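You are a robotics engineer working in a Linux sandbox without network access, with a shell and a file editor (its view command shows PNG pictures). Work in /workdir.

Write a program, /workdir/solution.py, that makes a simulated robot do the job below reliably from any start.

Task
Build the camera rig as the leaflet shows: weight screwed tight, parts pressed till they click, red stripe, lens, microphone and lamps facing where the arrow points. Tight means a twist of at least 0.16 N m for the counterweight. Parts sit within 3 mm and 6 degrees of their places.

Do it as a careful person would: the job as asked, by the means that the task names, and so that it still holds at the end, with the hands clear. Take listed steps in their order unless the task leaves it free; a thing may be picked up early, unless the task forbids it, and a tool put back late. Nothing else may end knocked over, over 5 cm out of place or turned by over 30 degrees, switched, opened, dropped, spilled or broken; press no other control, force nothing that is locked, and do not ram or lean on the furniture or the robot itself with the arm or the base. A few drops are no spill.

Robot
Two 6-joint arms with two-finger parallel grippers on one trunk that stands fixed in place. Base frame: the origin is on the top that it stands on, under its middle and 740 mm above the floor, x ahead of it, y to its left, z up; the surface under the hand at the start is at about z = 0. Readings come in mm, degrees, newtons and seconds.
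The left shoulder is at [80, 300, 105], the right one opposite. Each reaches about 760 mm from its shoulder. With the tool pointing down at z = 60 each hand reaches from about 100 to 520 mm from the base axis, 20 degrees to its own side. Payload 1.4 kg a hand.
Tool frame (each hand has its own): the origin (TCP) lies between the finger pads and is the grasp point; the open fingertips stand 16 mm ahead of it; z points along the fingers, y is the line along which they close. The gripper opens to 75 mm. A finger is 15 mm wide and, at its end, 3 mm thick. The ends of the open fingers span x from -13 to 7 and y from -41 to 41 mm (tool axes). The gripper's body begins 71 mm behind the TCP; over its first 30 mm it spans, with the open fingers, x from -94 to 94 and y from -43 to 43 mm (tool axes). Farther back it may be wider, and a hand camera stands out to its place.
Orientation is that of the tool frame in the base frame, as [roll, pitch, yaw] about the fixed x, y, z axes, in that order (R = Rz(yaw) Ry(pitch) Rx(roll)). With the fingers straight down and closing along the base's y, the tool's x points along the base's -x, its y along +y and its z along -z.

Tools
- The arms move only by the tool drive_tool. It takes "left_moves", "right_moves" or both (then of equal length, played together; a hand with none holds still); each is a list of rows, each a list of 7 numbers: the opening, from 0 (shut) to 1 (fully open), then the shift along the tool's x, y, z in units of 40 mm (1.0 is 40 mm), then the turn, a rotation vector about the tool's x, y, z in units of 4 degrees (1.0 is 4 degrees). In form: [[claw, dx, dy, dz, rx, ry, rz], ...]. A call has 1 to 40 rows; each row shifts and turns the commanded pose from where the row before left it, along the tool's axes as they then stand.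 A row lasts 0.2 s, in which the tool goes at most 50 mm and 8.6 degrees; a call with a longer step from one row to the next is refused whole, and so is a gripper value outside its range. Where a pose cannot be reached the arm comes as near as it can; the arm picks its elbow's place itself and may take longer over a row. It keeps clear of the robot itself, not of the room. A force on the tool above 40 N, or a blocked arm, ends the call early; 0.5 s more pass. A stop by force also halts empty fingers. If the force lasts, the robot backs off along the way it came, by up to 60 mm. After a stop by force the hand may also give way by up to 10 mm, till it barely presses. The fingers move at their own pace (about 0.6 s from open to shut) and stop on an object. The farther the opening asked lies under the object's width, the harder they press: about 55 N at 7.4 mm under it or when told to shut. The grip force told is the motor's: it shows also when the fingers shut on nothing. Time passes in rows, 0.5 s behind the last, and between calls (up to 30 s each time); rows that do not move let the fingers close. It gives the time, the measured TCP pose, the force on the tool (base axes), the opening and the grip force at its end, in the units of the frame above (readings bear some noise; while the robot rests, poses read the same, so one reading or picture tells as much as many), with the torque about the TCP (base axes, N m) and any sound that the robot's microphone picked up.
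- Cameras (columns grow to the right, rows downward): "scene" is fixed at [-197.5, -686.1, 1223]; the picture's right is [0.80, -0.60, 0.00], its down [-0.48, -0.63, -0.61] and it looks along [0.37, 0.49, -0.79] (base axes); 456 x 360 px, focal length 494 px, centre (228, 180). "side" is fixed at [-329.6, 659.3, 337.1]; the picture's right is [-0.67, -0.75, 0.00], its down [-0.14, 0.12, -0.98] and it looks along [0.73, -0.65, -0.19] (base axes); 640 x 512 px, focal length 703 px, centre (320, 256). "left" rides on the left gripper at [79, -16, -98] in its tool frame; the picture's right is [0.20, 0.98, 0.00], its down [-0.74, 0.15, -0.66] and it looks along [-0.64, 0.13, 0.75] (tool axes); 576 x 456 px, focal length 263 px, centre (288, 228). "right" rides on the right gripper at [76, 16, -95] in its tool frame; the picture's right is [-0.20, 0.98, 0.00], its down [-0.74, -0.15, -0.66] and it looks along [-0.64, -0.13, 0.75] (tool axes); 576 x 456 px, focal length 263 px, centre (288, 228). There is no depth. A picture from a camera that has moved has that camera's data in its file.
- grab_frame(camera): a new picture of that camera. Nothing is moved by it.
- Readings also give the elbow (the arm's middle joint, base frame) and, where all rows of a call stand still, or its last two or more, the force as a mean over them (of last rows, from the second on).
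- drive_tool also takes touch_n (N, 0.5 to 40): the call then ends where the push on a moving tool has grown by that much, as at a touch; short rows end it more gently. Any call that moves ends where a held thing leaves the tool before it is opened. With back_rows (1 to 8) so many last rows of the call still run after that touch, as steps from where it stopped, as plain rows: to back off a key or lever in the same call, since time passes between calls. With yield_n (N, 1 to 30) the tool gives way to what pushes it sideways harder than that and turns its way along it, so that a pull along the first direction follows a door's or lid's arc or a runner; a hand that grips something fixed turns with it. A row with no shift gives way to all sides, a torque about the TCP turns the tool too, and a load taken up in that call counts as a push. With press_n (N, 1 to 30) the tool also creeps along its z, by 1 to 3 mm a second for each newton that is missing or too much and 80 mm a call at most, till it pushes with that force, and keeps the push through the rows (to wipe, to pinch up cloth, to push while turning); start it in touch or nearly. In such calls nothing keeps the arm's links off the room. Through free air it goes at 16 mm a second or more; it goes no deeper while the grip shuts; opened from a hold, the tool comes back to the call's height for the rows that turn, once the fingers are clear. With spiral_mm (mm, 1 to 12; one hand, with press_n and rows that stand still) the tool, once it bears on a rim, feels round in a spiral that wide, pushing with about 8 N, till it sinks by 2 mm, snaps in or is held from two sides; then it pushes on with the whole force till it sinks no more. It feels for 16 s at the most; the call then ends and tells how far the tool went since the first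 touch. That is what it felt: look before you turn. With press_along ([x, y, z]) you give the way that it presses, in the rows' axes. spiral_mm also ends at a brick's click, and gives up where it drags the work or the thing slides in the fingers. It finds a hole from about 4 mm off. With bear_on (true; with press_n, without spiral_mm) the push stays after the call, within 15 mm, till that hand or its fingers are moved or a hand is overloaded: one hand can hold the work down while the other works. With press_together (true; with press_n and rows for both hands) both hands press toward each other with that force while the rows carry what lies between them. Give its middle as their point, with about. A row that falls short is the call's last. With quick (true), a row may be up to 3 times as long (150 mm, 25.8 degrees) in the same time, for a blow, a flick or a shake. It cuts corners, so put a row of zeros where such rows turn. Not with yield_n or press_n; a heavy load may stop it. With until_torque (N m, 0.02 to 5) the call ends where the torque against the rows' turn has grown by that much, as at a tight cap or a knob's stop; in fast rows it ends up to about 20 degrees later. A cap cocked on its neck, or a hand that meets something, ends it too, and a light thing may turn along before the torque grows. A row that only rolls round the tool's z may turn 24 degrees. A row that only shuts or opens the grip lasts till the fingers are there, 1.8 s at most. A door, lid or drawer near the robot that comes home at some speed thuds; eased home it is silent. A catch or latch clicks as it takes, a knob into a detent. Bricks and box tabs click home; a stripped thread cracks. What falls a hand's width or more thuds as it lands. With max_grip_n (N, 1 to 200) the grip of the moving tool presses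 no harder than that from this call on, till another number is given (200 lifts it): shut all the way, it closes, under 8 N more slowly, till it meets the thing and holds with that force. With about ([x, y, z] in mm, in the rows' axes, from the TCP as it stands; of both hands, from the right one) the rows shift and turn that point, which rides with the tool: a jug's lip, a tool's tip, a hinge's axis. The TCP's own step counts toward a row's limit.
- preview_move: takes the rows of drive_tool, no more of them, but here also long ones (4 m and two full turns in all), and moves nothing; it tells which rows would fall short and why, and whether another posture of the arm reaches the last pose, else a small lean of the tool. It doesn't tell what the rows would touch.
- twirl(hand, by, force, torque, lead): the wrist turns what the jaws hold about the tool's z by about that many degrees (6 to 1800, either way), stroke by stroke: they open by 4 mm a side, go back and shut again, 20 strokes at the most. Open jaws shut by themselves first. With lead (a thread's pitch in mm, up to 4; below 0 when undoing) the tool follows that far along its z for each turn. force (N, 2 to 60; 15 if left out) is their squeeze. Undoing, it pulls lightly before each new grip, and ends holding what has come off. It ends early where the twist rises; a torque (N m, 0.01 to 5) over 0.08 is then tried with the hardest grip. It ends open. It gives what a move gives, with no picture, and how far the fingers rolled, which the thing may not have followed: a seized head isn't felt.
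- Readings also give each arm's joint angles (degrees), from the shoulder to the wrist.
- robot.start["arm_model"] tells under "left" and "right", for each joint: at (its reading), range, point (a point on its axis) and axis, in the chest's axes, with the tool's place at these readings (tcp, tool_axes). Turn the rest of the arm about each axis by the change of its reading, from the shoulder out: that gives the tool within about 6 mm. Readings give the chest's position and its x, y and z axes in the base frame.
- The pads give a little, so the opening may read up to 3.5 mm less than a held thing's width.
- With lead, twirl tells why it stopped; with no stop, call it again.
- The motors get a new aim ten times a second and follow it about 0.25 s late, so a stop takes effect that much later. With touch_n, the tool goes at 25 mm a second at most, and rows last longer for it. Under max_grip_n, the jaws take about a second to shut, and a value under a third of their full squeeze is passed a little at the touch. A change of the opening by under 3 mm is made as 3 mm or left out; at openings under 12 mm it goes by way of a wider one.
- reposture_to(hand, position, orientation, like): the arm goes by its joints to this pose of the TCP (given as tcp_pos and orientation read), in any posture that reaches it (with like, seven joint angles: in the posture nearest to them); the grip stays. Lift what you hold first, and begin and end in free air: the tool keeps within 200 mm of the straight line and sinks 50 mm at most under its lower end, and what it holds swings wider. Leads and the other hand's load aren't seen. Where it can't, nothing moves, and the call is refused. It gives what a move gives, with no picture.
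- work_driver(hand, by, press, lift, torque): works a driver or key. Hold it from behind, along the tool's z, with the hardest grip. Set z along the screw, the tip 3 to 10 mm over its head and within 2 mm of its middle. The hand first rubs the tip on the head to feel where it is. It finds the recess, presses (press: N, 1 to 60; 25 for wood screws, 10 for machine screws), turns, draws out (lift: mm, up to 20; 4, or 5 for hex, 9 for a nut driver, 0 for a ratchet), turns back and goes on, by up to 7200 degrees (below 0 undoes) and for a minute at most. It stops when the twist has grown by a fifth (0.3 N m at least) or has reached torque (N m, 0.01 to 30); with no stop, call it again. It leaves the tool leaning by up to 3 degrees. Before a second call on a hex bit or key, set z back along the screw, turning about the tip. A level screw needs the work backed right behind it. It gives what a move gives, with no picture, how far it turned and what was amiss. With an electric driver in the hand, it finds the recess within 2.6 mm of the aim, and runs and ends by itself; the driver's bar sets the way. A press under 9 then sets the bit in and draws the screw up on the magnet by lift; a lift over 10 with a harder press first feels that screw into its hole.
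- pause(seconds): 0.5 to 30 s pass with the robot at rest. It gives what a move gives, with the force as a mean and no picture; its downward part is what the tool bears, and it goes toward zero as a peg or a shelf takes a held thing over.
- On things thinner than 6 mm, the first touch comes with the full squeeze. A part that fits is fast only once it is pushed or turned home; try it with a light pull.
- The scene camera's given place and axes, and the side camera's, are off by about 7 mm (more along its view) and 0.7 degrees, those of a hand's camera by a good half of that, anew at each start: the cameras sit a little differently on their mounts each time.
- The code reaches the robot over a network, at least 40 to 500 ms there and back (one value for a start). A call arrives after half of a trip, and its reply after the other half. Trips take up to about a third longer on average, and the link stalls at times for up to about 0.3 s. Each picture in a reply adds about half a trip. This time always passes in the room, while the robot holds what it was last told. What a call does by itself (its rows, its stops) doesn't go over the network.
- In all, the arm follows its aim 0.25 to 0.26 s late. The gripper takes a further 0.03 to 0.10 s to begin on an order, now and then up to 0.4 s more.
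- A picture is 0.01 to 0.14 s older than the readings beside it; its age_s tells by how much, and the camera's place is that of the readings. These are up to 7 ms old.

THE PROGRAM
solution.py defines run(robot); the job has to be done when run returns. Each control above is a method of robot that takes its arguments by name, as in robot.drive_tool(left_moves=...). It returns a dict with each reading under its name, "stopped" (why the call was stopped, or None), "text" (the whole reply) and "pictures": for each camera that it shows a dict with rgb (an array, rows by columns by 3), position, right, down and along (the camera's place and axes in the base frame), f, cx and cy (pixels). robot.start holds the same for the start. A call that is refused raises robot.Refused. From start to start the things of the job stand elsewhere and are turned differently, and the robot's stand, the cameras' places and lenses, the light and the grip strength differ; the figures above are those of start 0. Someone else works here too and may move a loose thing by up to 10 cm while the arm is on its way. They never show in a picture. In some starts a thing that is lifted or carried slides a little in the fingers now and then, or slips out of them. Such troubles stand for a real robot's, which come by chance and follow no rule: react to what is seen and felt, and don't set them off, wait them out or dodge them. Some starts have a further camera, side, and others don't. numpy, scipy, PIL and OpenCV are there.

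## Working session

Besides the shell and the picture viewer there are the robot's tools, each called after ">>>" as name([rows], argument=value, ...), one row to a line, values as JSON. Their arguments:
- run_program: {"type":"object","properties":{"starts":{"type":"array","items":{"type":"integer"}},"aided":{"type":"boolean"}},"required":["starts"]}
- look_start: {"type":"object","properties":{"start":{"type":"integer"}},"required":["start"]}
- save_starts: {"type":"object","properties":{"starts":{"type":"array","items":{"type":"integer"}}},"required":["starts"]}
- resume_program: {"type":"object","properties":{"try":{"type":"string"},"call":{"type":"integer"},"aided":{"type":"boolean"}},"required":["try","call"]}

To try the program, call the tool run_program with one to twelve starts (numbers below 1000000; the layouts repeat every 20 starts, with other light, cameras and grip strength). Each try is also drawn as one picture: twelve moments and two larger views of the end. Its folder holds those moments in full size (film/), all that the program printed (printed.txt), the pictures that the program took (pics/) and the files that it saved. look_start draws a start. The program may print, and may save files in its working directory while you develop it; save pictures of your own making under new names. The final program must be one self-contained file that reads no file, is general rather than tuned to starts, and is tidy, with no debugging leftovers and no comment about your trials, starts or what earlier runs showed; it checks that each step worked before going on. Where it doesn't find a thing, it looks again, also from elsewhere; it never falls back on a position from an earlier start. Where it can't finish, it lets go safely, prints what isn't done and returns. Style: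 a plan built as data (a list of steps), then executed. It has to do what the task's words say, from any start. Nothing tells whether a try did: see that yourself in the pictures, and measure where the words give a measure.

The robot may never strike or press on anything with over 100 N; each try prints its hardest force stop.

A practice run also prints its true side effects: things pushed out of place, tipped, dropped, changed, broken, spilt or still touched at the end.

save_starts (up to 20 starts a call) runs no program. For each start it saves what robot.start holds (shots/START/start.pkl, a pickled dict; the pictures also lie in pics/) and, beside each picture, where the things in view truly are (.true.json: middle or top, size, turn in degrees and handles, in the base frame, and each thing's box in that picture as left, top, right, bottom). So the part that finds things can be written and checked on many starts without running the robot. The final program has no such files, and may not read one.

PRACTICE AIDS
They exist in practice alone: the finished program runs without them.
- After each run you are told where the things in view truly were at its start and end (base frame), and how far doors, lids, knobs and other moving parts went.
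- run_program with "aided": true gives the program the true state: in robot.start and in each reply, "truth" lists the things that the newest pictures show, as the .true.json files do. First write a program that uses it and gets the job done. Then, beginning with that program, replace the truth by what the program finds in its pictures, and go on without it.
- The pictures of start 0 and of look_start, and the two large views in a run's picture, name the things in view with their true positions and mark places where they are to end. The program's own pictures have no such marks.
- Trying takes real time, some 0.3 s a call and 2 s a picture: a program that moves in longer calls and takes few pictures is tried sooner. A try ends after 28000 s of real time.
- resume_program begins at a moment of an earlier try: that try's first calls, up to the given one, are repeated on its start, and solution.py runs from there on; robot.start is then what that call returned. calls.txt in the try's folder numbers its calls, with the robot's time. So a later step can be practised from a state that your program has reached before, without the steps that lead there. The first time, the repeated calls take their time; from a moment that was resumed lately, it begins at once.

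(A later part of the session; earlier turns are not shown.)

```bash
cd /workdir; ls; wc -l src/*.py; cat build.sh; cat x6.py; cat sets.sh
```

```text
ba.py
build.sh
build0.sh
cal.py
crop.py
devlib.py
dims.py
e1.py
e2.py
e3.py
e4.py
e5.py
e6.py
e7.py
e8.py
ed.py
fake.py
kin.py
lib0.py
lib1.py
load.py
mont.py
o1.txt
o2.txt
o3.txt
pics
rec.py
rp.py
runs
sets.sh
shots
solution.py
src
src_v1
src_v2
src_v3
src_v4
start0
t1.py
t10.py
t11.py
t12.py
t13.py
t14.py
t15.py
t16.py
t17.py
t18.py
t19.py
t2.py
t20.py
t21.py
t22.py
t23.py
t24.py
t25.py
t26.py
t27.py
t28.py
t29.py
t3.py
t30.py
t31.py
t32.py
t33.py
t34.py
t35.py
t36.py
t37.py
t38.py
t39.py
t4.py
t40.py
t41.py
t42.py
t43.py
t44.py
t45.py
t46.py
t47.py
t48.py
t49.py
t5.py
t6.py
t7.py
t8.py
t9.py
tr.sh
truthworld.py
v
vtools.py
x1.py
x2.py
x3.py
x4.py
x5.py
x6.py
x7.py
   133 src/a_geometry.py
   171 src/b_shapes.py
   141 src/c_parts.py
   197 src/d_vision.py
   219 src/e_arm.py
   219 src/f_world.py
   292 src/g_search.py
   178 src/h_planning.py
   139 src/i_motion.py
   190 src/j_eyes.py
   200 src/k_legs.py
   506 src/l_job.py
  2585 total
cat src/*.py devlib.py rec.py $@ > solution.py
def run(robot): dev_run(robot)
ALL="016_start100 016_start101 016_start102 016_start103 016_start104 017_start105 016_start106 017_start107 016_start108 016_start109 017_start110 017_start111 017_start112 017_start113 017_start114 017_start115 017_start116 017_start117 017_start118 017_start119 007_start0 007_start3 008_start1 015_start1 015_start2"
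export OMP_NUM_THREADS=1 OPENBLAS_NUM_THREADS=1
```

```bash
cd /workdir; cat src/l_job.py
```

```text
# ---------------------------------------------------------------- handling parts

SLOT_DEPTH = 12.0
# How far a part goes over its peg before it has to be pressed.
EASY_WAY = 5.5


class Handling:
    """Takes, carries, hands over and puts down bodies."""

    def __init__(self, robot):
        self.world, self.parts = World(robot), make_parts()
        self.hands = Hands(robot, self.world)
        self.eyes = Eyes(self.world, self.hands, self.parts)
        self.foot, self.board, self.stand = [self.new_body(kind) for kind in ('foot', 'board', 'stand')]
        self.shunned = []

    def new_body(self, kind):
        return self.world.new_body(kind, self.parts[kind])

    def sunk(self, body):
        """How deep a loose body stands in a slot."""
        return SLOT_DEPTH if body.name == 'filter' and not body.held and body.place()[2, 2] > 0.9 else 0.0

    def mover(self, body):
        return Mover(self.world, body, self.sunk(body), self.shunned)

    def way_out(self, body, leg, tool):
        """How wide the fingers can open at a pose of the tool, and two poses on their way out from there."""
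        room, narrow = Room(self.world, leg.arm, [body], alone=True), leg.arm.hand_balls(leg.grip.opening(0))
        stages, clear = room.ways_out(tool[None], narrow, leg.rises and (tool @ inv(leg.hold))[2, 2] > 0.96)
        return leg.grip.opening(min(clear[0] + 2, room.arm_clearance(leg.arm.solve(tool[None]), narrow)[0])), stages[:, 0]

    def back_off(self, body, leg):
        """Opens the fingers and takes the hand away from the body."""
        opening, stages = self.way_out(body, leg, leg.arm.place())
        self.hands.grip(leg.arm, opening)
        self.hands.line(leg.arm, stages[0], 7)
        self.hands.line(leg.arm, stages[1])

    def reach(self, body, leg):
        """Brings the open hand round the body, looking on the way. False if the body has moved too far for that."""
        arm, hands, planned = leg.arm, self.hands, body.place()
        arm.claw, stages = self.way_out(body, leg, planned @ leg.take)
        near, far = inv(planned) @ stages
        hands.travel(arm, arm.solve(planned @ far))
        self.eyes.check([arm], [body])
        if body.part.stray(planned, body.place()) > 8:
            return False
        hands.line(arm, body.place() @ near)
        hands.settle(arm, body.place() @ near, 2, 1)
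        hands.settle(arm, body.place() @ leg.take, 1.2, 3)
        return True

    def pinch(self, body, leg):
        """Shuts the fingers on the body, which then lies square between them."""
        arm, arm.grip = leg.arm, leg.grip
        self.hands.grip(arm, 0, max_grip_n=200)
        if not max(leg.grip.width - 5, 1) < arm.opening < leg.grip.width + 3:
            missed = Setback(f'the fingers shut to {arm.opening:.1f} mm on the {body.name}')
            self.shunned.append((arm, leg.grip))
            self.world.doubt(body)
            self.back_off(body, leg)
            raise missed
        T, point, axis = inv(arm.place()) @ body.place(), leg.hold[:3, 3], leg.hold[:3, 1]
        T = turned(T, turn_between(T[:3, :3] @ axis, EY), apply(T, point))
        self.world.put(body, shifted(T, -apply(T, point)[1] * EY), IN_HAND, arm)

    def lift(self, body, depth):
        """Draws a held body straight up out of that depth, and clear."""
        arm, start = body.parent, body.parent.place()
        if depth:
            self.hands.shift(arm, (depth + 2) * EZ)
        self.hands.line(arm, arm.eased(shifted(start, (depth + LIFT) * EZ)), 8)
        self.eyes.check([arm], [body])

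    def take(self, body, leg):
        depth = self.sunk(body)
        self.hands.make_way(leg.arm)
        if self.reach(body, leg):
            self.pinch(body, leg)
            self.lift(body, depth)

    def hand_over(self, body, leg):
        giver, place = leg.arm, self.mover(body).meeting(leg)
        if place is None:
            raise Setback(f'there is no room to hand the {body.name} over')
        self.hands.make_way(giver)
        self.hands.travel(giver, giver.solve(place @ leg.hold))
        if self.reach(body, leg.next):
            self.pinch(body, leg.next)
            self.hands.grip(giver, leg.grip.opening(6))
            self.hands.line(giver, giver.place() @ pose(-BACK_OFF * EZ))
            self.hands.park(giver)
            self.eyes.check([leg.next.arm], [body])

    def hover(self, body, base, T, height):
        """The tool's pose that has the held body at a height over the pose T on a base."""
        return shifted(base.place() @ T, height * EZ) @ inv(body.T)

    def height(self, body, base, T):
        return (inv(base.place() @ T) @ body.place())[2, 3]

    def line_up(self, body, leg, base, T, depth):
        """Carries the held body to just over a place on a base and lines it up by the sight of both hands.

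        Returns the arms that watch, or nothing if the body has slid too far in the fingers on the way."""
        arm, hands, root = leg.arm, self.hands, self.stand if base is self.stand else self.foot
        hands.make_way(arm)
        hands.travel(arm, arm.solve(arm.eased(self.hover(body, base, T, depth + LIFT))))
        points = body.part.skin.points[::3]
        points = apply(base.place() @ T, points[points[:, 2] < 45] * (0.5, 1, 1) + (0, 0, depth))
        tool = self.hover(body, base, T, 0)
        arms = self.eyes.join(arm, points, [tool, self.way_out(body, leg, tool)[1][1]])
        self.eyes.check(arms, [root, body])
        for _ in range(3):
            if not leg.suits(body) or gap(tool, self.hover(body, base, T, 0))[0] > 12:
                break
            hands.settle(arm, self.hover(body, base, T, depth + 4), 1.5, 3, body.T[:3, 3])
            self.eyes.check(arms, [body])
            if gap(arm.place(), self.hover(body, base, T, depth + 4))[0] < 3:
                return arms
        return None

    def over_rim(self, body, base, T, depth):
        return self.world.clicked() or self.height(body, base, T) < depth - 0.65 * EASY_WAY

    def enter(self, body, base, T, depth):
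        """Gets a lined up body over the rim of its peg or slot: straight down, or else by feeling round."""
        arm, hands = body.parent, self.hands
        hands.settle(arm, self.hover(body, base, T, depth + 2), 0.7, 6, body.T[:3, 3])
        hands.shift(arm, (depth - 7 - self.height(body, base, T)) * EZ, 1.5)
        if not self.over_rim(body, base, T, depth):
            hands.shift(arm, 2 * EZ)
            hands.feel_round(arm)
        level = pose(body.place()[:3, 3], (base.place() @ T)[:3, :3])
        if gap(body.place(), level)[1] > 2 and self.over_rim(body, base, T, depth) and not self.world.clicked():
            hands.line(arm, level @ inv(body.T))

    def slide_in(self, body, base, T, depth):
        """Lets a lined up filter down into a slot, to its bottom."""
        self.enter(body, base, T, depth)
        if self.over_rim(body, base, T, depth):
            self.hands.push(body.parent, body.place()[:3, 3], 10, self.height(body, base, T) + 5)
        if self.height(body, base, T) > 4:
            self.withdraw(body, base, T, depth, 'did not go into its slot')

    def press_on_top(self, body):
        """Presses on a body's crown with shut fingers, until it clicks."""
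        hands = self.hands
        arm, tool, tip = fingertip_pose(self.world, body)
        hands.make_way(arm)
        arm.claw, tool = 0, inv(body.place()) @ tool
        hands.travel(arm, arm.solve(shifted(body.place() @ tool, LIFT * EZ)))
        self.eyes.check([arm], [self.foot])
        hands.settle(arm, shifted(body.place() @ tool, 5 * EZ), 1, 4, tip)
        hands.push(arm, apply(arm.place(), tip), 34, 22, self.world.clicked)
        hands.line(arm, shifted(body.place() @ tool, LIFT * EZ))

    def withdraw(self, body, base, T, depth, why):
        self.shunned.append((body.parent, body.parent.grip))
        self.lift(body, max(depth - self.height(body, base, T), 0))
        raise Miss(f'the {body.name} {why}')

    def let_go(self, body, leg, base, T):
        self.world.put(body, T, play(body) if base else FLAT, base)
        self.back_off(body, leg)

    def put_down(self, body, leg):
        arm, hands = leg.arm, self.hands
        if body.name == 'filter' and leg.place[2, 2] > 0.9:
            T = inv(self.stand.place()) @ leg.place
            if not self.line_up(body, leg, self.stand, T, SLOT_DEPTH):
                return
            self.slide_in(body, self.stand, T, SLOT_DEPTH)
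            self.let_go(body, leg, self.stand, T)
        else:
            hands.make_way(arm)
            hands.travel(arm, arm.solve(arm.eased(shifted(leg.place, LIFT * EZ) @ inv(body.T))))
            self.eyes.check([arm], [body])
            if not leg.suits(body):
                return
            hands.settle(arm, shifted(leg.place, 5 * EZ) @ inv(body.T), 2, 2, body.T[:3, 3])
            hands.shift(arm, (leg.place[2, 3] - 2.5 - body.place()[2, 3]) * EZ, 2)
            self.let_go(body, leg, None, leg.place)
        self.eyes.check([arm], [body])


# ---------------------------------------------------------------- the job


class Step:
    """One line of the plan. A part goes onto an earlier one, at a seat in that one's frame, this deep."""

    def __init__(self, action, name, kind=None, onto=None, seat=(0, 0, 0), depth=0.0):
        self.action, self.name, self.kind, self.onto = action, name, kind, onto
        self.seat, self.depth = pose(seat), depth


PLAN = [
    Step('find', 'parts'),
    Step('mount', 'counterweight', 'weight', 'foot', (0, 62, 23), 8.0),
    Step('tighten', 'counterweight', 'weight', 'foot', (0, 62, 17)),
    Step('press', 'column', 'column', 'foot', (0, -15, 17), 18.3),
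    Step('press', 'cross rail', 'rail', 'column', (0, 0, 99.7), 10.0),
    Step('press', 'camera', 'camera', 'cross rail', (0, 0, 16.1), 8.4),
    Step('press', 'microphone', 'microphone', 'camera', (0, -0.4, 65.4), 8.1),
    Step('press', 'first lamp', 'lamp', 'cross rail', (115, 0, 16.1), 11.7),
    Step('press', 'second lamp', 'lamp', 'cross rail', (-115, 0, 16.1), 11.7),
    Step('slide', 'first filter', 'filter', 'first lamp', (0, -6.7, 43.8), 44.0),
    Step('slide', 'second filter', 'filter', 'second lamp', (0, -6.7, 43.8), 44.0),
    Step('inspect', 'rig'),
]
TRIES = 7
THREAD_PITCH = 1.5
# Degrees: a step in turning the counterweight, and how far it runs before the end of its thread is near.
TURN_STEP, FREE_TURN = 5, 1320
# The twist (N m) that is read, with the wrist's friction in it, when the counterweight is well tight.
TIGHT = 0.36


class Job(Handling):
    """Carries out the plan. Each action is a method that takes its step, and raises a setback if it did not work."""

    def __init__(self, robot):
        super().__init__(robot)
        self.fitted, self.done, self.screwed = {'foot': self.foot}, [], 0

    def todo(self):
        return [step for step in PLAN if step not in self.done]

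    def loose(self):
        return [body for body in self.world.bodies if len(body.part.grasps) and body not in self.fitted.values()]

    def site(self):
        """The box on the table that the rail will stand over."""
        return self.foot.place() @ pose((0, -15, 0)), (-140, -15, 0), (140, 15, 100)

    def seat(self, step):
        return self.fitted[step.onto].place() @ step.seat

    def find(self, step):
        world, eyes = self.world, self.eyes
        for arm in world.arms if not eyes.rounds else ():
            self.hands.follow(arm, [arm.joints(), HOME, mirrored(arm, PARKED)])
        views = eyes.look_round()
        eyes.calibrate(views, self.foot, self.board)
        if not self.foot.found:
            raise Miss('the foot and its board were not found')
        for slot in SLOTS:
            world.put(self.new_body('filter'), pose(slot), spread((1.5, 1.5, 0.3), 1), self.stand)
        for kind in ('leaflet', 'laundry tub', 'towel tub', 'napkin tub'):
            eyes.find(self.new_body(kind), views)
        eyes.find(self.stand, views)
        for kind in ('column', 'rail', 'camera', 'lamp', 'lamp', 'microphone', 'weight'):
            eyes.find(self.new_body(kind), views)
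        for body in self.loose():
            if not body.found and body.name != 'filter':
                eyes.find(body, views)
            if not body.found:
                world.doubt(body)

    def tidying(self, step):
        """A body that is in the hand or on the site for no reason, with a leg that puts it aside; or None."""
        others = [body for body in self.loose() if body.found and body.name not in (step.kind, 'filter')]
        if step.kind == 'rail' and not any(map(self.world.held_by, self.world.arms)):
            T, low, high = self.site()
            points = [apply(inv(T) @ body.place(), body.part.balls[:, :3]) for body in others]
            others = [body for body, p in zip(others, points) if np.maximum(low - p, p - high)[:, :2].max(1).min() < 12]
        else:
            others = [body for body in others if body.held]
        for body in others:
            mover = self.mover(body)
            leg = mover.leg(mover.aside(self.site()))
            if np.isfinite(leg.cost):
                return body, leg
        return None

    def free_slots(self, body):
        places = [self.stand.place() @ pose(slot) for slot in SLOTS if self.stand.found]
        others = [other.place()[:3, 3] for other in self.loose() if other is not body and other.found]
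        return Target([T for T in places if all(norm(T[:3, 3] - p) > 10 for p in others)], SLOT_DEPTH)

    def next_leg(self, step):
        """The body to use for a step, and its next leg."""
        bodies, options = [body for body in self.loose() if body.name == step.kind], []
        for body in [body for body in bodies if body.held] or [body for body in bodies if body.found]:
            slots = self.free_slots(body) if step.kind == 'filter' else None
            options.append((body, self.mover(body).towards(Target([self.seat(step)], step.depth), self.site(), slots)))
        if not options or np.isinf(min(leg.cost for _, leg in options)):
            for body in bodies:
                self.world.doubt(body)
            raise Setback(f'no way was found to bring the {step.name}' if options else f'the {step.name} was not found')
        return min(options, key=lambda option: option[1].cost)

    def fetch(self, step, rim=0.0):
        """Brings a step's part to just over its seat and the rim there. Returns it, its last leg and who watches."""
        for _ in range(16):
            body, leg = self.tidying(step) or self.next_leg(step)
            self.world.rename(body, leg.like)
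            if body.parent is not leg.arm:
                self.take(body, leg)
            if not leg.suits(body):
                continue
            if leg.next:
                self.hand_over(body, leg)
            elif not leg.last:
                self.put_down(body, leg)
            else:
                arms = self.line_up(body, leg, self.fitted[step.onto], step.seat, step.depth + rim)
                if arms:
                    self.world.heard = ''
                    return body, leg, arms
        raise Setback(f'the {step.name} could not be brought to its seat')

    def leave(self, step, body, leg, arms, height=0.0):
        """Lets go of a part at its seat or, if it has not clicked, at this height; and sees that it stays there."""
        world, base = self.world, self.fitted[step.onto]
        T, self.fitted[step.name] = shifted(step.seat, 0 if world.clicked() else height * EZ), body
        world.loosen(self.foot, FLAT / 2)
        self.let_go(body, leg, base, T)
        views = self.eyes.check(arms, [self.foot])
        if not world.clicked():
            if not self.eyes.follow(body, views, LEANING) or body.part.stray(body.T, T) > (9 if height else 5):
                self.lose(body, f'the {step.name} did not stay at its seat')
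            if not height:
                world.put(body, T, play(body), base)

    def lose(self, body, why):
        """Takes a part to be loose again, and not known to be where it was."""
        self.world.put(body, body.place(), LEANING)
        self.world.doubt(body)
        raise Setback(why)

    def mount(self, step):
        """Sets the counterweight onto its stud, down to where the thread begins."""
        if step.name not in self.fitted:
            body, leg, arms = self.fetch(step)
            self.enter(body, self.foot, step.seat, step.depth)
            if not self.over_rim(body, self.foot, step.seat, step.depth):
                self.withdraw(body, self.foot, step.seat, step.depth, 'did not go over its stud')
            self.screwed = 0
            self.leave(step, body, leg, arms)

    def longest_stroke(self, body):
        """The leg whose hand can turn the counterweight farthest, and its poses on the way in the weight's frame."""
        grasp, best = np.argmin(body.part.grasps[:, 2, 2] + 0.01 * body.part.costs), (None, [])
        turns = np.array([pose(R=rot(EZ, -yaw)) @ body.part.grasps[grasp] for yaw in range(0, 720, TURN_STEP)])
        for arm in self.world.arms:
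            tools = arm.eased(body.place() @ turns)
            q = arm.solve(tools)
            room = Room(self.world, arm, [body], alone=True).arm_clearance(q, arm.hand_balls(60))
            runs, count = ndimage.label((arm.margin(q) > 3) & (tools[:, 2, 2] < -0.998) & (room > 2))
            best = max([best] + [(arm, turns[runs == k + 1]) for k in range(count)], key=lambda run: len(run[1]))
        arm, turns = best
        if len(turns) < 6:
            raise Setback('there is no room to turn the counterweight')
        return Leg(0, arm, body.part, grasp, np.eye(4), turns[0]), turns[:41]

    def stroke(self, arm, tools):
        """Turns the gripped counterweight through poses of the tool: briskly while it runs free, then step by step.

        Returns the last pose reached, and whether the twist has risen there and holds against a little more."""
        def reached():
            return int(np.argmin([gap(arm.place(), T)[1] for T in tools]))

        def holds(goal):
            return self.hands.drive(arm, [goal])[f'{arm.name}_moment'][2] > TIGHT

        brisk = tools[1:1 + max(FREE_TURN - self.screwed, 0) // TURN_STEP]
        if len(brisk) and not self.hands.drive(arm, brisk, until_torque=TIGHT)['stopped'] and len(brisk) == len(tools) - 1:
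            return reached(), False
        for goal in tools[reached() + 1:]:
            if holds(goal) and holds(turned(arm.place(), rot(EZ, -1), arm.place()[:3, 3])):
                return reached(), True
        return reached(), False

    def tighten(self, step):
        """Screws the counterweight down, stroke by stroke. If it resists early, it has to do so in three grips."""
        body, hands = self.fitted[step.name], self.hands
        leg, turns = self.longest_stroke(body)
        arm, resisted, limit = leg.arm, 0, self.screwed + 2 * FREE_TURN
        hands.make_way(arm)
        if not self.reach(body, leg):
            raise Setback('the counterweight has moved')
        while resisted < 3 and self.screwed < limit:
            hands.grip(arm, 0)
            if abs(arm.opening - leg.grip.width) > 3:
                break
            reached, tight = self.stroke(arm, arm.eased(shifted(body.place(), -0.5 * EZ) @ turns))
            self.screwed += TURN_STEP * max(reached, 1)
            resisted = (resisted + (3 if self.screwed > FREE_TURN else 1)) * tight
            body.T[2, 3] = max(body.T[2, 3] - THREAD_PITCH * TURN_STEP * reached / 360, step.seat[2, 3])
            hands.grip(arm, 60)
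            if resisted < 3:
                hands.drive(arm, arm.eased(body.place() @ turns[reached::-1]))
                hands.settle(arm, arm.eased(body.place() @ turns[0]), 1.5, 2)
        self.back_off(body, leg)
        self.world.loosen(self.foot, FLAT)
        self.eyes.check([arm], [self.foot])
        if resisted < 3:
            self.world.doubt(body)
            raise Setback('the counterweight did not get tight')
        self.world.put(body, step.seat, SEATED, self.foot)

    def press(self, step):
        """Sets a part onto its peg and presses it home: in the hand if that has it over the peg, or else on its top."""
        world, base = self.world, self.fitted[step.onto]
        if step.name not in self.fitted:
            body, leg, arms = self.fetch(step)
            self.enter(body, base, step.seat, step.depth)
            if self.over_rim(body, base, step.seat, step.depth) and norm(leg.grip.point[:2]) < 20:
                self.hands.push(leg.arm, self.seat(step)[:3, 3], 34, self.height(body, base, step.seat) + 10, world.clicked)
            if not world.clicked():
                self.eyes.check(arms, [body])
                if not self.over_rim(body, base, step.seat, step.depth) or body.part.stray(body.place(), self.seat(step)) > 22:
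                    self.withdraw(body, base, step.seat, step.depth, 'did not go over its peg')
            self.leave(step, body, leg, arms, step.depth - EASY_WAY)
        body = self.fitted[step.name]
        if not world.clicked():
            self.press_on_top(body)
        if not world.clicked():
            self.lose(body, f'the {step.name} did not click')
        world.put(body, step.seat, play(body), base)

    def slide(self, step):
        if step.name not in self.fitted:
            body, leg, arms = self.fetch(step, 8)
            self.slide_in(body, self.fitted[step.onto], step.seat, step.depth)
            self.leave(step, body, leg, arms)

    def inspect(self, step):
        """Looks the rig over from both sides, and takes the hands clear."""
        world, views = self.world, []
        points = np.array([body.middle() for body in self.fitted.values()])
        for arm in world.arms:
            self.hands.make_way(arm)
            if self.eyes.go_to(arm, self.eyes.viewpoints(arm, points, EY, Room(world, arm))[:9:3]):
                views.append(self.eyes.view(arm))
            self.hands.park(arm)
        for name, body in self.fitted.items():
            if Finder(world, views, body).denies(body.place()):
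                world.doubt(body)
                raise Setback(f'the {name} was not seen at its seat')

    def recover(self):
        """Finds everything afresh, and takes up again the steps of parts that have come off."""
        steps = [step for step in self.todo() if step.onto in self.fitted]
        for arm in self.world.arms:
            self.hands.rise(arm)
        self.eyes.look_again(lambda body: self.seat(steps[0]) if steps and steps[0].kind == body.name and self.foot.found else None)
        for name, body in list(self.fitted.items()):
            if body.parent is None and body is not self.foot:
                del self.fitted[name]
                self.done = [step for step in self.done if step.name != name]
        if not self.foot.found:
            raise Setback('the foot was not found')

    def put_away(self, body):
        """Puts a held body down at a free place, upright if that can be done."""
        mover = self.mover(body)
        targets = itertools.chain([self.free_slots(body)] * (body.name == 'filter'),
                                  (Target(mover.free_places(R, self.site())) for R in SIDES_DOWN))
        for leg in map(mover.leg, targets):
            if np.isfinite(leg.cost):
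                self.world.rename(body, leg.like)
                return self.put_down(body, leg)

    def retire(self):
        """Puts down whatever is held and takes the hands clear."""
        for arm in self.world.arms:
            for _ in range(3):
                try:
                    if self.world.held_by(arm):
                        self.put_away(self.world.held_by(arm))
                    self.hands.rise(arm)
                    self.hands.park(arm)
                except (Setback, self.world.robot.Refused) as setback:
                    print(f'While leaving off: {setback}.')

    def work(self):
        """Goes through the plan. After every other miss the part in hand is put down, and everything is found afresh."""
        setbacks, unsure, afresh = [], False, False
        while self.todo() and setbacks.count(self.todo()[0]) < TRIES:
            try:
                for body in [body for body in self.loose() if body.held and afresh]:
                    self.put_away(body)
                if unsure or self.world.doubted:
                    self.recover()
                step, unsure, afresh = self.todo()[0], False, False
                getattr(self, step.action)(step)
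                self.done.append(step)
            except (Setback, self.world.robot.Refused) as setback:
                print(f'Setback: {setback}.')
                setbacks.append(self.todo()[0])
                afresh = isinstance(setback, Miss) and not afresh and setbacks.count(setbacks[-1]) % 2 == 0
                unsure = bool(self.done) and (afresh or not isinstance(setback, Miss))
        self.retire()
        for step in self.todo():
            print(f'Not done: {step.action} the {step.name}.')


def run(robot):
    Job(robot).work()
```

```bash
cd /workdir; . ./sets.sh; bash build.sh x6.py; (timeout 500 python t23.py 1 > o1.txt 2>&1 &) ; cat src/k_legs.py src/j_eyes.py
```

```text
# ---------------------------------------------------------------- choosing grasps

REGRASP_COST = 5.0
SKEWS = (0, 9, -9)


class Target:
    """Poses that a body may be put at, how deep it goes in there, with which grasps, and what it costs to go on."""

    def __init__(self, places, depth=0.0, wanted=True, onward=0.0):
        self.places, self.depth, self.wanted = np.array(places), depth, wanted
        self.onward = np.broadcast_to(onward, len(self.places))


class Leg:
    """One hand's share in moving a body: to a place, or into the other hand.

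    The body is first renamed to its like pose. In that frame the tool takes it at 'take' and has it at 'hold'."""

    def __init__(self, cost=np.inf, arm=None, part=None, grasp=None, like=None, hold=None, skew=0, place=None):
        self.cost, self.arm, self.like, self.hold, self.place = cost, arm, like, hold, place
        self.last, self.next = False, None
        if part:
            self.grip, self.rises, self.take = part.grips[grasp], part.rises[grasp], hold @ pose(R=rot(EX, skew))

    def suits(self, body):
        """Whether the body lies in the leg's hand as planned."""
        return body.parent is self.arm and max(gap(inv(body.T), self.hold)) < 5


def cheapest(*legs):
    return min(legs, key=lambda leg: leg.cost)


class Mover:
    """Plans how a body gets to its seat, if need be by way of other places or of the other hand."""

    def __init__(self, world, body, depth=0.0, shunned=()):
        """depth is how deep the body now sits in something. shunned lists (arm, grip) that have failed."""
        self.world, self.body, self.part = world, body, body.part
        self.rooms = [Room(world, arm, [body], alone=True) for arm in world.arms]
        if body.held:
            self.part = self.part.with_grasp(inv(body.T), body.parent.grip)
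            self.takes = np.full((2, 1, len(self.part.grasps)), np.inf)
            self.likes, self.skews = np.zeros((2,) + self.takes.shape, int)
            self.takes[world.arms.index(body.parent), 0, -1] = 0
        else:
            options = [self.costs(Target([body.place()], depth), skew) for skew in SKEWS[:1 if depth else None]]
            costs, likes = np.swapaxes(options, 0, 1)
            self.skews, self.takes = costs.argmin(0), costs.min(0) + self.part.costs
            self.likes = np.take_along_axis(likes, self.skews[None], 0)[0].astype(int)
        self.takes += [[[1.5 * shunned.count((arm, grip)) for grip in self.part.grips]] for arm in world.arms]

    def costs(self, target, skew=0, wanted=(True, True)):
        """Costs and like poses, each by arm, place and grasp."""
        found = [room.grasp_costs(self.part, target.places, target.depth, want & target.wanted, skew)
                 for room, want in zip(self.rooms, wanted)]
        return np.array([costs for costs, _ in found]), np.array([likes for _, likes in found])

    def ends(self, target):
        """What it costs to get to the target with each arm and grasp."""
        return (self.costs(target)[0] + target.onward[:, None]).min(1, keepdims=True) + self.part.costs

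    def taking(self, cost, a, g, like=0, place=None):
        first, second = self.part.symmetries[[self.likes[a, 0, g], like]]
        return Leg(cost, self.world.arms[a], self.part, g, first @ inv(second), second @ self.part.grasps[g],
                   SKEWS[self.skews[a, 0, g]], place)

    def leg(self, target):
        """The best leg to one of the target's places."""
        if not len(target.places):
            return Leg()
        puts, likes = self.costs(target, wanted=np.isfinite(self.takes[:, 0]))
        way = np.linalg.norm(target.places[:, :3, 3] - self.body.place()[:3, 3], axis=1)
        total = self.takes + puts + (target.onward + way / 400)[:, None]
        a, p, g = np.unravel_index(total.argmin(), total.shape)
        return self.taking(total[a, p, g], a, g, likes[a, p, g], target.places[p])

    def by_way_of(self, stops, target):
        """The best leg to one of the stops, from which a second one gets to the target."""
        ends, best = self.ends(target), Leg()
        for batch in np.array_split(stops.places, 1 + len(stops.places) // 200):
            onward = (self.costs(Target(batch, stops.depth), wanted=np.isfinite(ends[:, 0]))[0] + ends).min((0, 2))
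            onward += np.linalg.norm(batch[:, :3, 3] - target.places[0, :3, 3], axis=1) / 400 + 1
            good = np.isfinite(onward)
            best = cheapest(best, self.leg(Target(batch[good], stops.depth, onward=onward[good])))
            if best.cost < 1.5 * REGRASP_COST:
                break
        return best

    def hand_to_hand(self, target):
        """The best leg into the other hand, from which the body gets to the target with at most one more handover."""
        part, ends = self.part, self.ends(target)[:, 0]
        for _ in range(2):
            further, options = np.full(ends.shape, np.inf), []
            for a in (0, 1):
                for g in np.argsort(ends[1 - a])[:min(30, np.isfinite(ends[1 - a]).sum())]:
                    for hold in part.symmetries @ part.grasps[g]:
                        room = part.room_beside(hold, part.grips[g])
                        costs = np.where(room > 2, ends[1 - a, g] + 3 + 12 / np.abs(room), np.inf)
                        further[a] = np.minimum(further[a], costs + part.costs)
                        costs += self.takes[a, 0]
                        options += [(costs[h], a, h, g, hold) for h in np.flatnonzero(np.isfinite(costs))]
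            for cost, a, h, g, hold in sorted(options, key=lambda option: option[0])[:25]:
                leg = self.taking(cost, a, h)
                leg.next = Leg(0, self.world.arms[1 - a], part, g, np.eye(4), hold)
                if self.meeting(leg) is not None:
                    return leg
            ends = further
        return Leg()

    def meeting(self, leg):
        """A pose of the body in the air at which it can pass from the leg's hand to the next; or None."""
        chance, count = np.random.default_rng(0), 30000
        places = np.tile(np.eye(4), (count, 1, 1))
        places[:, :3, :3] = Rotation.from_quat(chance.normal(size=(count, 4))).as_matrix()
        places[:, :3, 3] = chance.uniform((130, -150, 100), (450, 150, 420), (count, 3))
        costs, balls = places[:, 2, 3] / 300, []
        for side in (leg, leg.next):
            for back in (0, BACK_OFF):
                margin = side.arm.margin(side.arm.solve(places @ side.hold @ pose(-back * EZ)))
                places, costs = places[margin > 5], (costs + 5 / np.maximum(margin, 5))[margin > 5]
        if not len(places):
            return None
        for side in (leg, leg.next):
            room, arm = self.rooms[self.world.arms.index(side.arm)], side.arm
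            q = arm.solve(np.array([places @ side.hold @ pose(-back * EZ) for back in (0, BACK_OFF)]))
            for stage in q:
                clear = room.arm_clearance(stage, np.r_[arm.hand_balls(40), carried(inv(side.hold), self.part.balls)])
                costs += np.where(clear > 8, 20 / np.abs(clear), np.inf)
            balls.append(np.concatenate([arm.link_balls(q[0]), carried(arm.tool_at(q[0]), WRIST_BALLS)], 1))
        costs[apart(*balls) < 20] = np.inf
        return places[costs.argmin()] if np.isfinite(costs).any() else None

    def free_places(self, R, site):
        """Poses in random order at which the body, turned by R, lies flat and clear of the rest and of the site."""
        board = next(body for body in self.world.bodies if body.name == 'board')
        chance, count = np.random.default_rng(0), 3000
        places = stepped(np.c_[chance.uniform((140, -480), (520, 480), (count, 2)), np.zeros((count, 3)),
                               chance.uniform(-np.pi, np.pi, count)])
        lying = pose(R=R)
        lying[2, 3] = -apply(lying, self.part.balls[:, :3])[:, 2].min()
        places = places @ lying
        points = apply(inv(board.place()), carried(places, self.part.balls)[..., :3])
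        beyond = (np.abs(points[..., :2]) - board.shape.high[:2]).max(2)
        on_board = beyond.max(1) < -6
        places[on_board, 2, 3] += BOARD_TOP
        places = places[on_board | (beyond.min(1) > 8)]
        room = Room(self.world, self.world.arms[0], [self.body, board], alone=True)
        room.add(*site, 15)
        return places[room.clearance(carried(places, self.part.balls), table=False) > 15][:1000]

    def towards(self, seat, site, slots=None):
        """The next leg towards a seat. A body that only stands in slots may also pass from hand to hand."""
        best = self.leg(seat)
        best.last = True
        if best.cost < REGRASP_COST + 1:
            return best
        stops = slots or Target(self.free_places(np.eye(3), site))
        best = cheapest(best, self.by_way_of(stops, seat))
        if np.isinf(best.cost) and slots:
            best = self.hand_to_hand(seat)
        elif np.isinf(best.cost) and angle_between(self.body.place()[:3, 2], EZ) > 5:
            nearness = np.linalg.norm(stops.places[:, :3, 3] - seat.places[0, :3, 3], axis=1) / 100
            near = np.argsort(nearness)[:300]
            upright = Target(stops.places[near], onward=nearness[near])
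            best = cheapest(self.leg(upright), self.by_way_of(self.aside(site), upright))
        return best

    def aside(self, site):
        """Free places for the body, on the side that is now lowest."""
        return Target(self.free_places(max(SIDES_DOWN, key=lambda R: R[2] @ self.body.place()[2, :3]), site))


def fingertip_pose(world, body):
    """The arm and the pose of its shut hand that best bear on a body's crown, and the point on the tool that does."""
    turns = np.array([rot(EZ, heading) @ rot(EY, 180 - lean) @ rot(EZ, roll) for lean in range(5, 55, 5)
                      for heading in range(0, 360, 15) for roll in range(0, 360, 90)])
    corners = np.array([(x, y, FINGER[0, 0]) for x in FINGER[0, 1:3] for y in (-FINGER[0, 3], FINGER[0, 3])])
    weights = np.exp(-turns[:, 2] @ corners.T)
    tips = weights @ corners / weights.sum(1, keepdims=True)
    tools = np.tile(np.eye(4), (len(turns), 1, 1))
    tools[:, :3, :3], tools[:, :3, 3] = turns, apply(body.place(), body.part.crown) - (turns @ tips[..., None])[..., 0]
    options = []
    for arm in world.arms:
        low, near, high = q = arm.solve(np.array([pose(z * EZ) @ tools for z in (-12, 15, LIFT)]))
        margin, balls = arm.margin(q).min(0), arm.hand_balls(0)
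        index = np.flatnonzero(margin > 3)
        if len(index):
            room = np.minimum(Room(world, arm, alone=True).arm_clearance(near[index], balls) - 6,
                              Room(world, arm, [body], alone=True).arm_clearance(low[index], balls))
            way = np.linalg.norm(tools[index, :3, 3] - arm.place()[:3, 3], axis=1)
            costs = 4 * turns[index, 2, 2] + 6 / margin[index] + 6 / np.maximum(room, 0.1) + way / 600
            options += [(cost, arm, k) for cost, k, clear in zip(costs, index, room) if clear > 2]
    if not options:
        raise Setback(f'there is no room to press on the {body.name}')
    _, arm, k = min(options, key=lambda option: option[0])
    return arm, tools[k], tips[k]


# ---------------------------------------------------------------- looking

# Joint angles of the left arm, high above the table, from which its camera sees all of its half.
SURVEY = ((0, -10, 80, 90, 0, 0), (-45, 5, 70, 70, 40, -45), (-50, 5, 65, 60, 5, 105), (-60, -15, 80, 90, -15, 105),
          (-65, -15, 95, 80, -35, 105), (5, -10, 75, 90, 25, 95), (30, -30, 95, 80, 15, 70),
          (40, -15, 85, 90, 0, 85), (15, 0, 70, 88, 0, -60))
FLAT = spread((2, 2, 0.15), (0.08, 0.08, 1.5))
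LEANING = spread(2.5, 3)
IN_HAND = spread((1.5, 0.6, 1.5), (1, 2, 1))
SLID = spread((10, 0.5, 14), (0.7, 12, 0.7))
SEATED = spread(0.3, (0.25, 0.25, 1.5))
SHIFTED = spread((10, 10, 0.5), (0.5, 0.5, 10))
# A line of sight, in a hand camera's frame, that is clear of the fingers.
SIGHT = unit((0, -0.42, 1))


def play(body):
    """How far a part may be off its seat: the tall, slim ones can lean."""
    return spread(0.4, 1.5) if body.name in ('lamp', 'filter') else SEATED


class Eyes:
    """Finds the bodies with the hands' cameras and keeps the world's estimate up to date."""

    def __init__(self, world, hands, parts):
        self.world, self.hands, self.parts, self.rounds = world, hands, parts, 0

    def view(self, arm, ignored=()):
        """A new view, with its camera placed by all that it shows but the ignored bodies."""
        world = self.world
        view = world.snap(arm)
        for _ in range(2 if world.known() else 0):
            feet = [body for body in world.known() if body.name == 'foot' and body not in ignored]
            shown = world.fit(view, feet, ignored)
            if sum(length * (share - 0.7) for length, share in shown.values()) >= 0:
                break
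            world.unsettle(arm, spread(3, 1.2))
        return view

    def follow(self, body, views, deviations):
        """Brings a body's pose up to date, in case it has slid in the fingers or been shifted. False if it is gone."""
        T, finder = body.place(), Finder(self.world, views, body)
        found, length, share = finder.near(T, freedom(T, body.parent.place() if body.held else pose(body.middle()), deviations))
        if (length < 25 or share < 0.8) and finder.denies(found):
            return False
        if body.part.stray(T, found) > 2.5:
            self.world.put(body, body.T @ inv(T) @ found, IN_HAND if body.held else np.minimum(deviations, LEANING), body.parent)
        return True

    def check(self, arms, bodies, deviations=SHIFTED):
        """Looks with these arms at bodies that may have moved, and raises a setback if any loose body is gone."""
        world = self.world
        views = [self.view(arm, [body for body in bodies if body.held]) for arm in arms]
        gone = [body for body in bodies if not self.follow(body, views, SLID if body.held else deviations) and not body.held]
        for view in views:
            gone += [body for body, (length, share) in world.fit(view).items()
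                     if length > 25 and share < 0.35 and body.parent is None and body.name != 'board'
                     and body not in bodies and not self.follow(body, views, SHIFTED)]
        for body in gone:
            world.doubt(body)
        if gone:
            raise Setback(f'the {gone[0].name} is not where it was')
        return views

    def viewpoints(self, arm, points, across, room):
        """Joint angles, the best first, from which a camera sees the points from the side of another line of sight."""
        world, chance, count = self.world, np.random.default_rng(self.rounds), 20000
        cameras = np.tile(np.eye(4), (count, 1, 1))
        cameras[:, :3, :3] = Rotation.from_quat(chance.normal(size=(count, 4))).as_matrix()
        ways, distances = cameras[:, :3, :3] @ SIGHT, chance.uniform(150, 330, count)
        cameras[:, :3, 3] = points.mean(0) - distances[:, None] * ways
        q = arm.solve(cameras @ inv(arm.mount))
        costs = distances / 150 - 1.5 * ways[:, 2] + 1.5 * np.abs(ways @ unit(across * (1, 1, 0)))
        index = np.flatnonzero((arm.margin(q) > 5) & (ways[:, 2] < -0.1) & (ways[:, 2] > -0.85))
        if len(index):
            index = index[room.arm_clearance(q[index], self.hands.burden(arm, 30)) > 20]
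        index = index[np.argsort(costs[index])[:120]]
        balls, scene = world.other(arm).balls(), [(body.shape, body.place()) for body in world.known()]
        for k in index:
            eye = cameras[k, :3, 3]
            along = unit(points - eye) @ (balls[:, :3] - eye).T
            hidden = (((balls[:, :3] - eye) ** 2).sum(1) - along ** 2 < (balls[:, 3] + 8) ** 2).any(1)
            depth = cast(points - eye, [(shape, shifted(T, -eye)) for shape, T in scene])[0]
            costs[k] += 6 * (hidden | (depth < 0.85)).mean()
        return q[index[np.argsort(costs[index])]]

    def go_to(self, arm, stations):
        """Takes the arm to the first of these joint angles that there is a clear way to. False if there is none."""
        for q in stations:
            try:
                corners = Room(self.world, arm).route(q, self.hands.burden(arm, 30), [(120, 0)])
            except Setback:
                continue
            self.hands.follow(arm, corners)
            return True
        return False

    def join(self, worker, points, tools):
        """Brings the other arm's camera to watch points, clear of the worker's coming poses. Returns who sees them."""
        helper = self.world.other(worker)
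        helper.claw, room = 0, Room(self.world, helper)
        for q in worker.solve(np.array(tools)):
            room.add_arm(worker, q)
        stations = self.viewpoints(helper, points, points.mean(0) - (worker.place() @ worker.mount)[:3, 3], room)
        return [worker, helper] if self.go_to(helper, stations[:9:3]) else [worker]

    def look_round(self, places=()):
        """Views of the whole table, each time from a little elsewhere, and more of these places on it."""
        world, hands, views = self.world, self.hands, []
        chance = np.random.default_rng(self.rounds)
        ring = np.array([rot(EZ, yaw) @ (70, 0, 25) for yaw in range(0, 360, 30)])
        for arm in world.arms:
            hands.make_way(arm)
            arm.claw, room, held = 0, Room(world, arm), world.held_by(arm)
            if held:
                self.follow(held, [self.view(arm, [held])], SLID)
            room.add(pose(), (-900, -900, 0), (900, 900, 100), 0)
            stations = mirrored(arm, SURVEY)
            if self.rounds:
                stations += chance.normal(0, (6, 2, 2, 2, 6, 8), stations.shape)
                stations = stations[(arm.margin(stations) > 0) & (room.arm_clearance(stations, hands.burden(arm, 30)) > 15)]
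            extra = [self.viewpoints(arm, ring + place * (1, 1, 0), across, room)[:2] for place in places for across in (EX, EY)
                     if not held]
            for options in [*stations[:, None], *extra]:
                if self.go_to(arm, options):
                    views.append(self.view(arm, world.doubted))
            hands.park(arm)
        self.rounds += 1
        self.place_cameras(views)
        return views

    def place_cameras(self, views):
        for view in views:
            self.world.mount_camera(view)

    def calibrate(self, views, foot, board):
        """Learns the arms' errors from views of the foot, and then of the board too."""
        world, standing = self.world, [arm.reading for arm in self.world.arms]
        prior = world.cov.copy()

        def in_view(view):
            return view.sees(view.project(apply(inv(view.T) @ foot.T, foot.shape.points))).mean()

        finder = Finder(world, views, foot)
        for guess in (T for _, site in itertools.islice(finder.sites(), 3) for T in finder.candidates(site, 2)):
            world.put(foot, guess, spread((15, 15, 0.1), (0.05, 0.05, 4)))
            clear = sorted((view for view in views if in_view(view) > 0.35), key=in_view, reverse=True)
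            shares = [world.fit(view, [foot]).get(foot, (0, 0))[1] for view in clear]
            if shares and np.median(shares) > 0.8:
                self.place_cameras(views)
                self.find(foot, views)
                if self.find(board, views):
                    break
            world.cov, foot.T = prior.copy(), None
            for arm in world.arms:
                arm.errors[:] = 0
        for view in sorted(views, key=in_view, reverse=True) if foot.found else ():
            world.fit(view, [foot])
        for arm, reading in zip(world.arms, standing):
            world.stand(arm, reading)
        self.place_cameras(views)

    def find(self, body, views, guesses=()):
        """Searches the views for a body, with all that is on it, and tries the guesses too. True if it is there."""
        part, solids = body.part, self.world.solids(body)
        if len(solids) > len(part.shape.solids):
            body.part = Part(solids)
        found = Finder(self.world, views, body).search(guesses)
        body.part = part
        if found:
            self.world.put(body, found[0], FLAT if found[1] else LEANING)
        return bool(found)

    def look_again(self, seat):
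        """Checks each body in new views and searches for those in doubt, which may also have come to lie at a seat."""
        world = self.world
        views = self.look_round([T[:3, 3] for T in world.doubted.values() if T is not None])
        for body in [body for body in world.bodies if body.part.exact and body.name != 'board' and not body.held]:
            T, parent, place = body.T, body.parent, body.place() if body.found else None
            if body.found and body not in world.doubted:
                if not Finder(world, views, body).denies(place) if parent else self.follow(body, views, SHIFTED):
                    continue
            if parent is None or parent.found:
                body.T = None
                self.find(body, views, [guess for guess in (place, seat(body)) if guess is not None])
                if parent and (not body.found or body.part.stray(place, body.T) < 4):
                    world.put(body, T, play(body), parent)
        world.doubted.clear()
```

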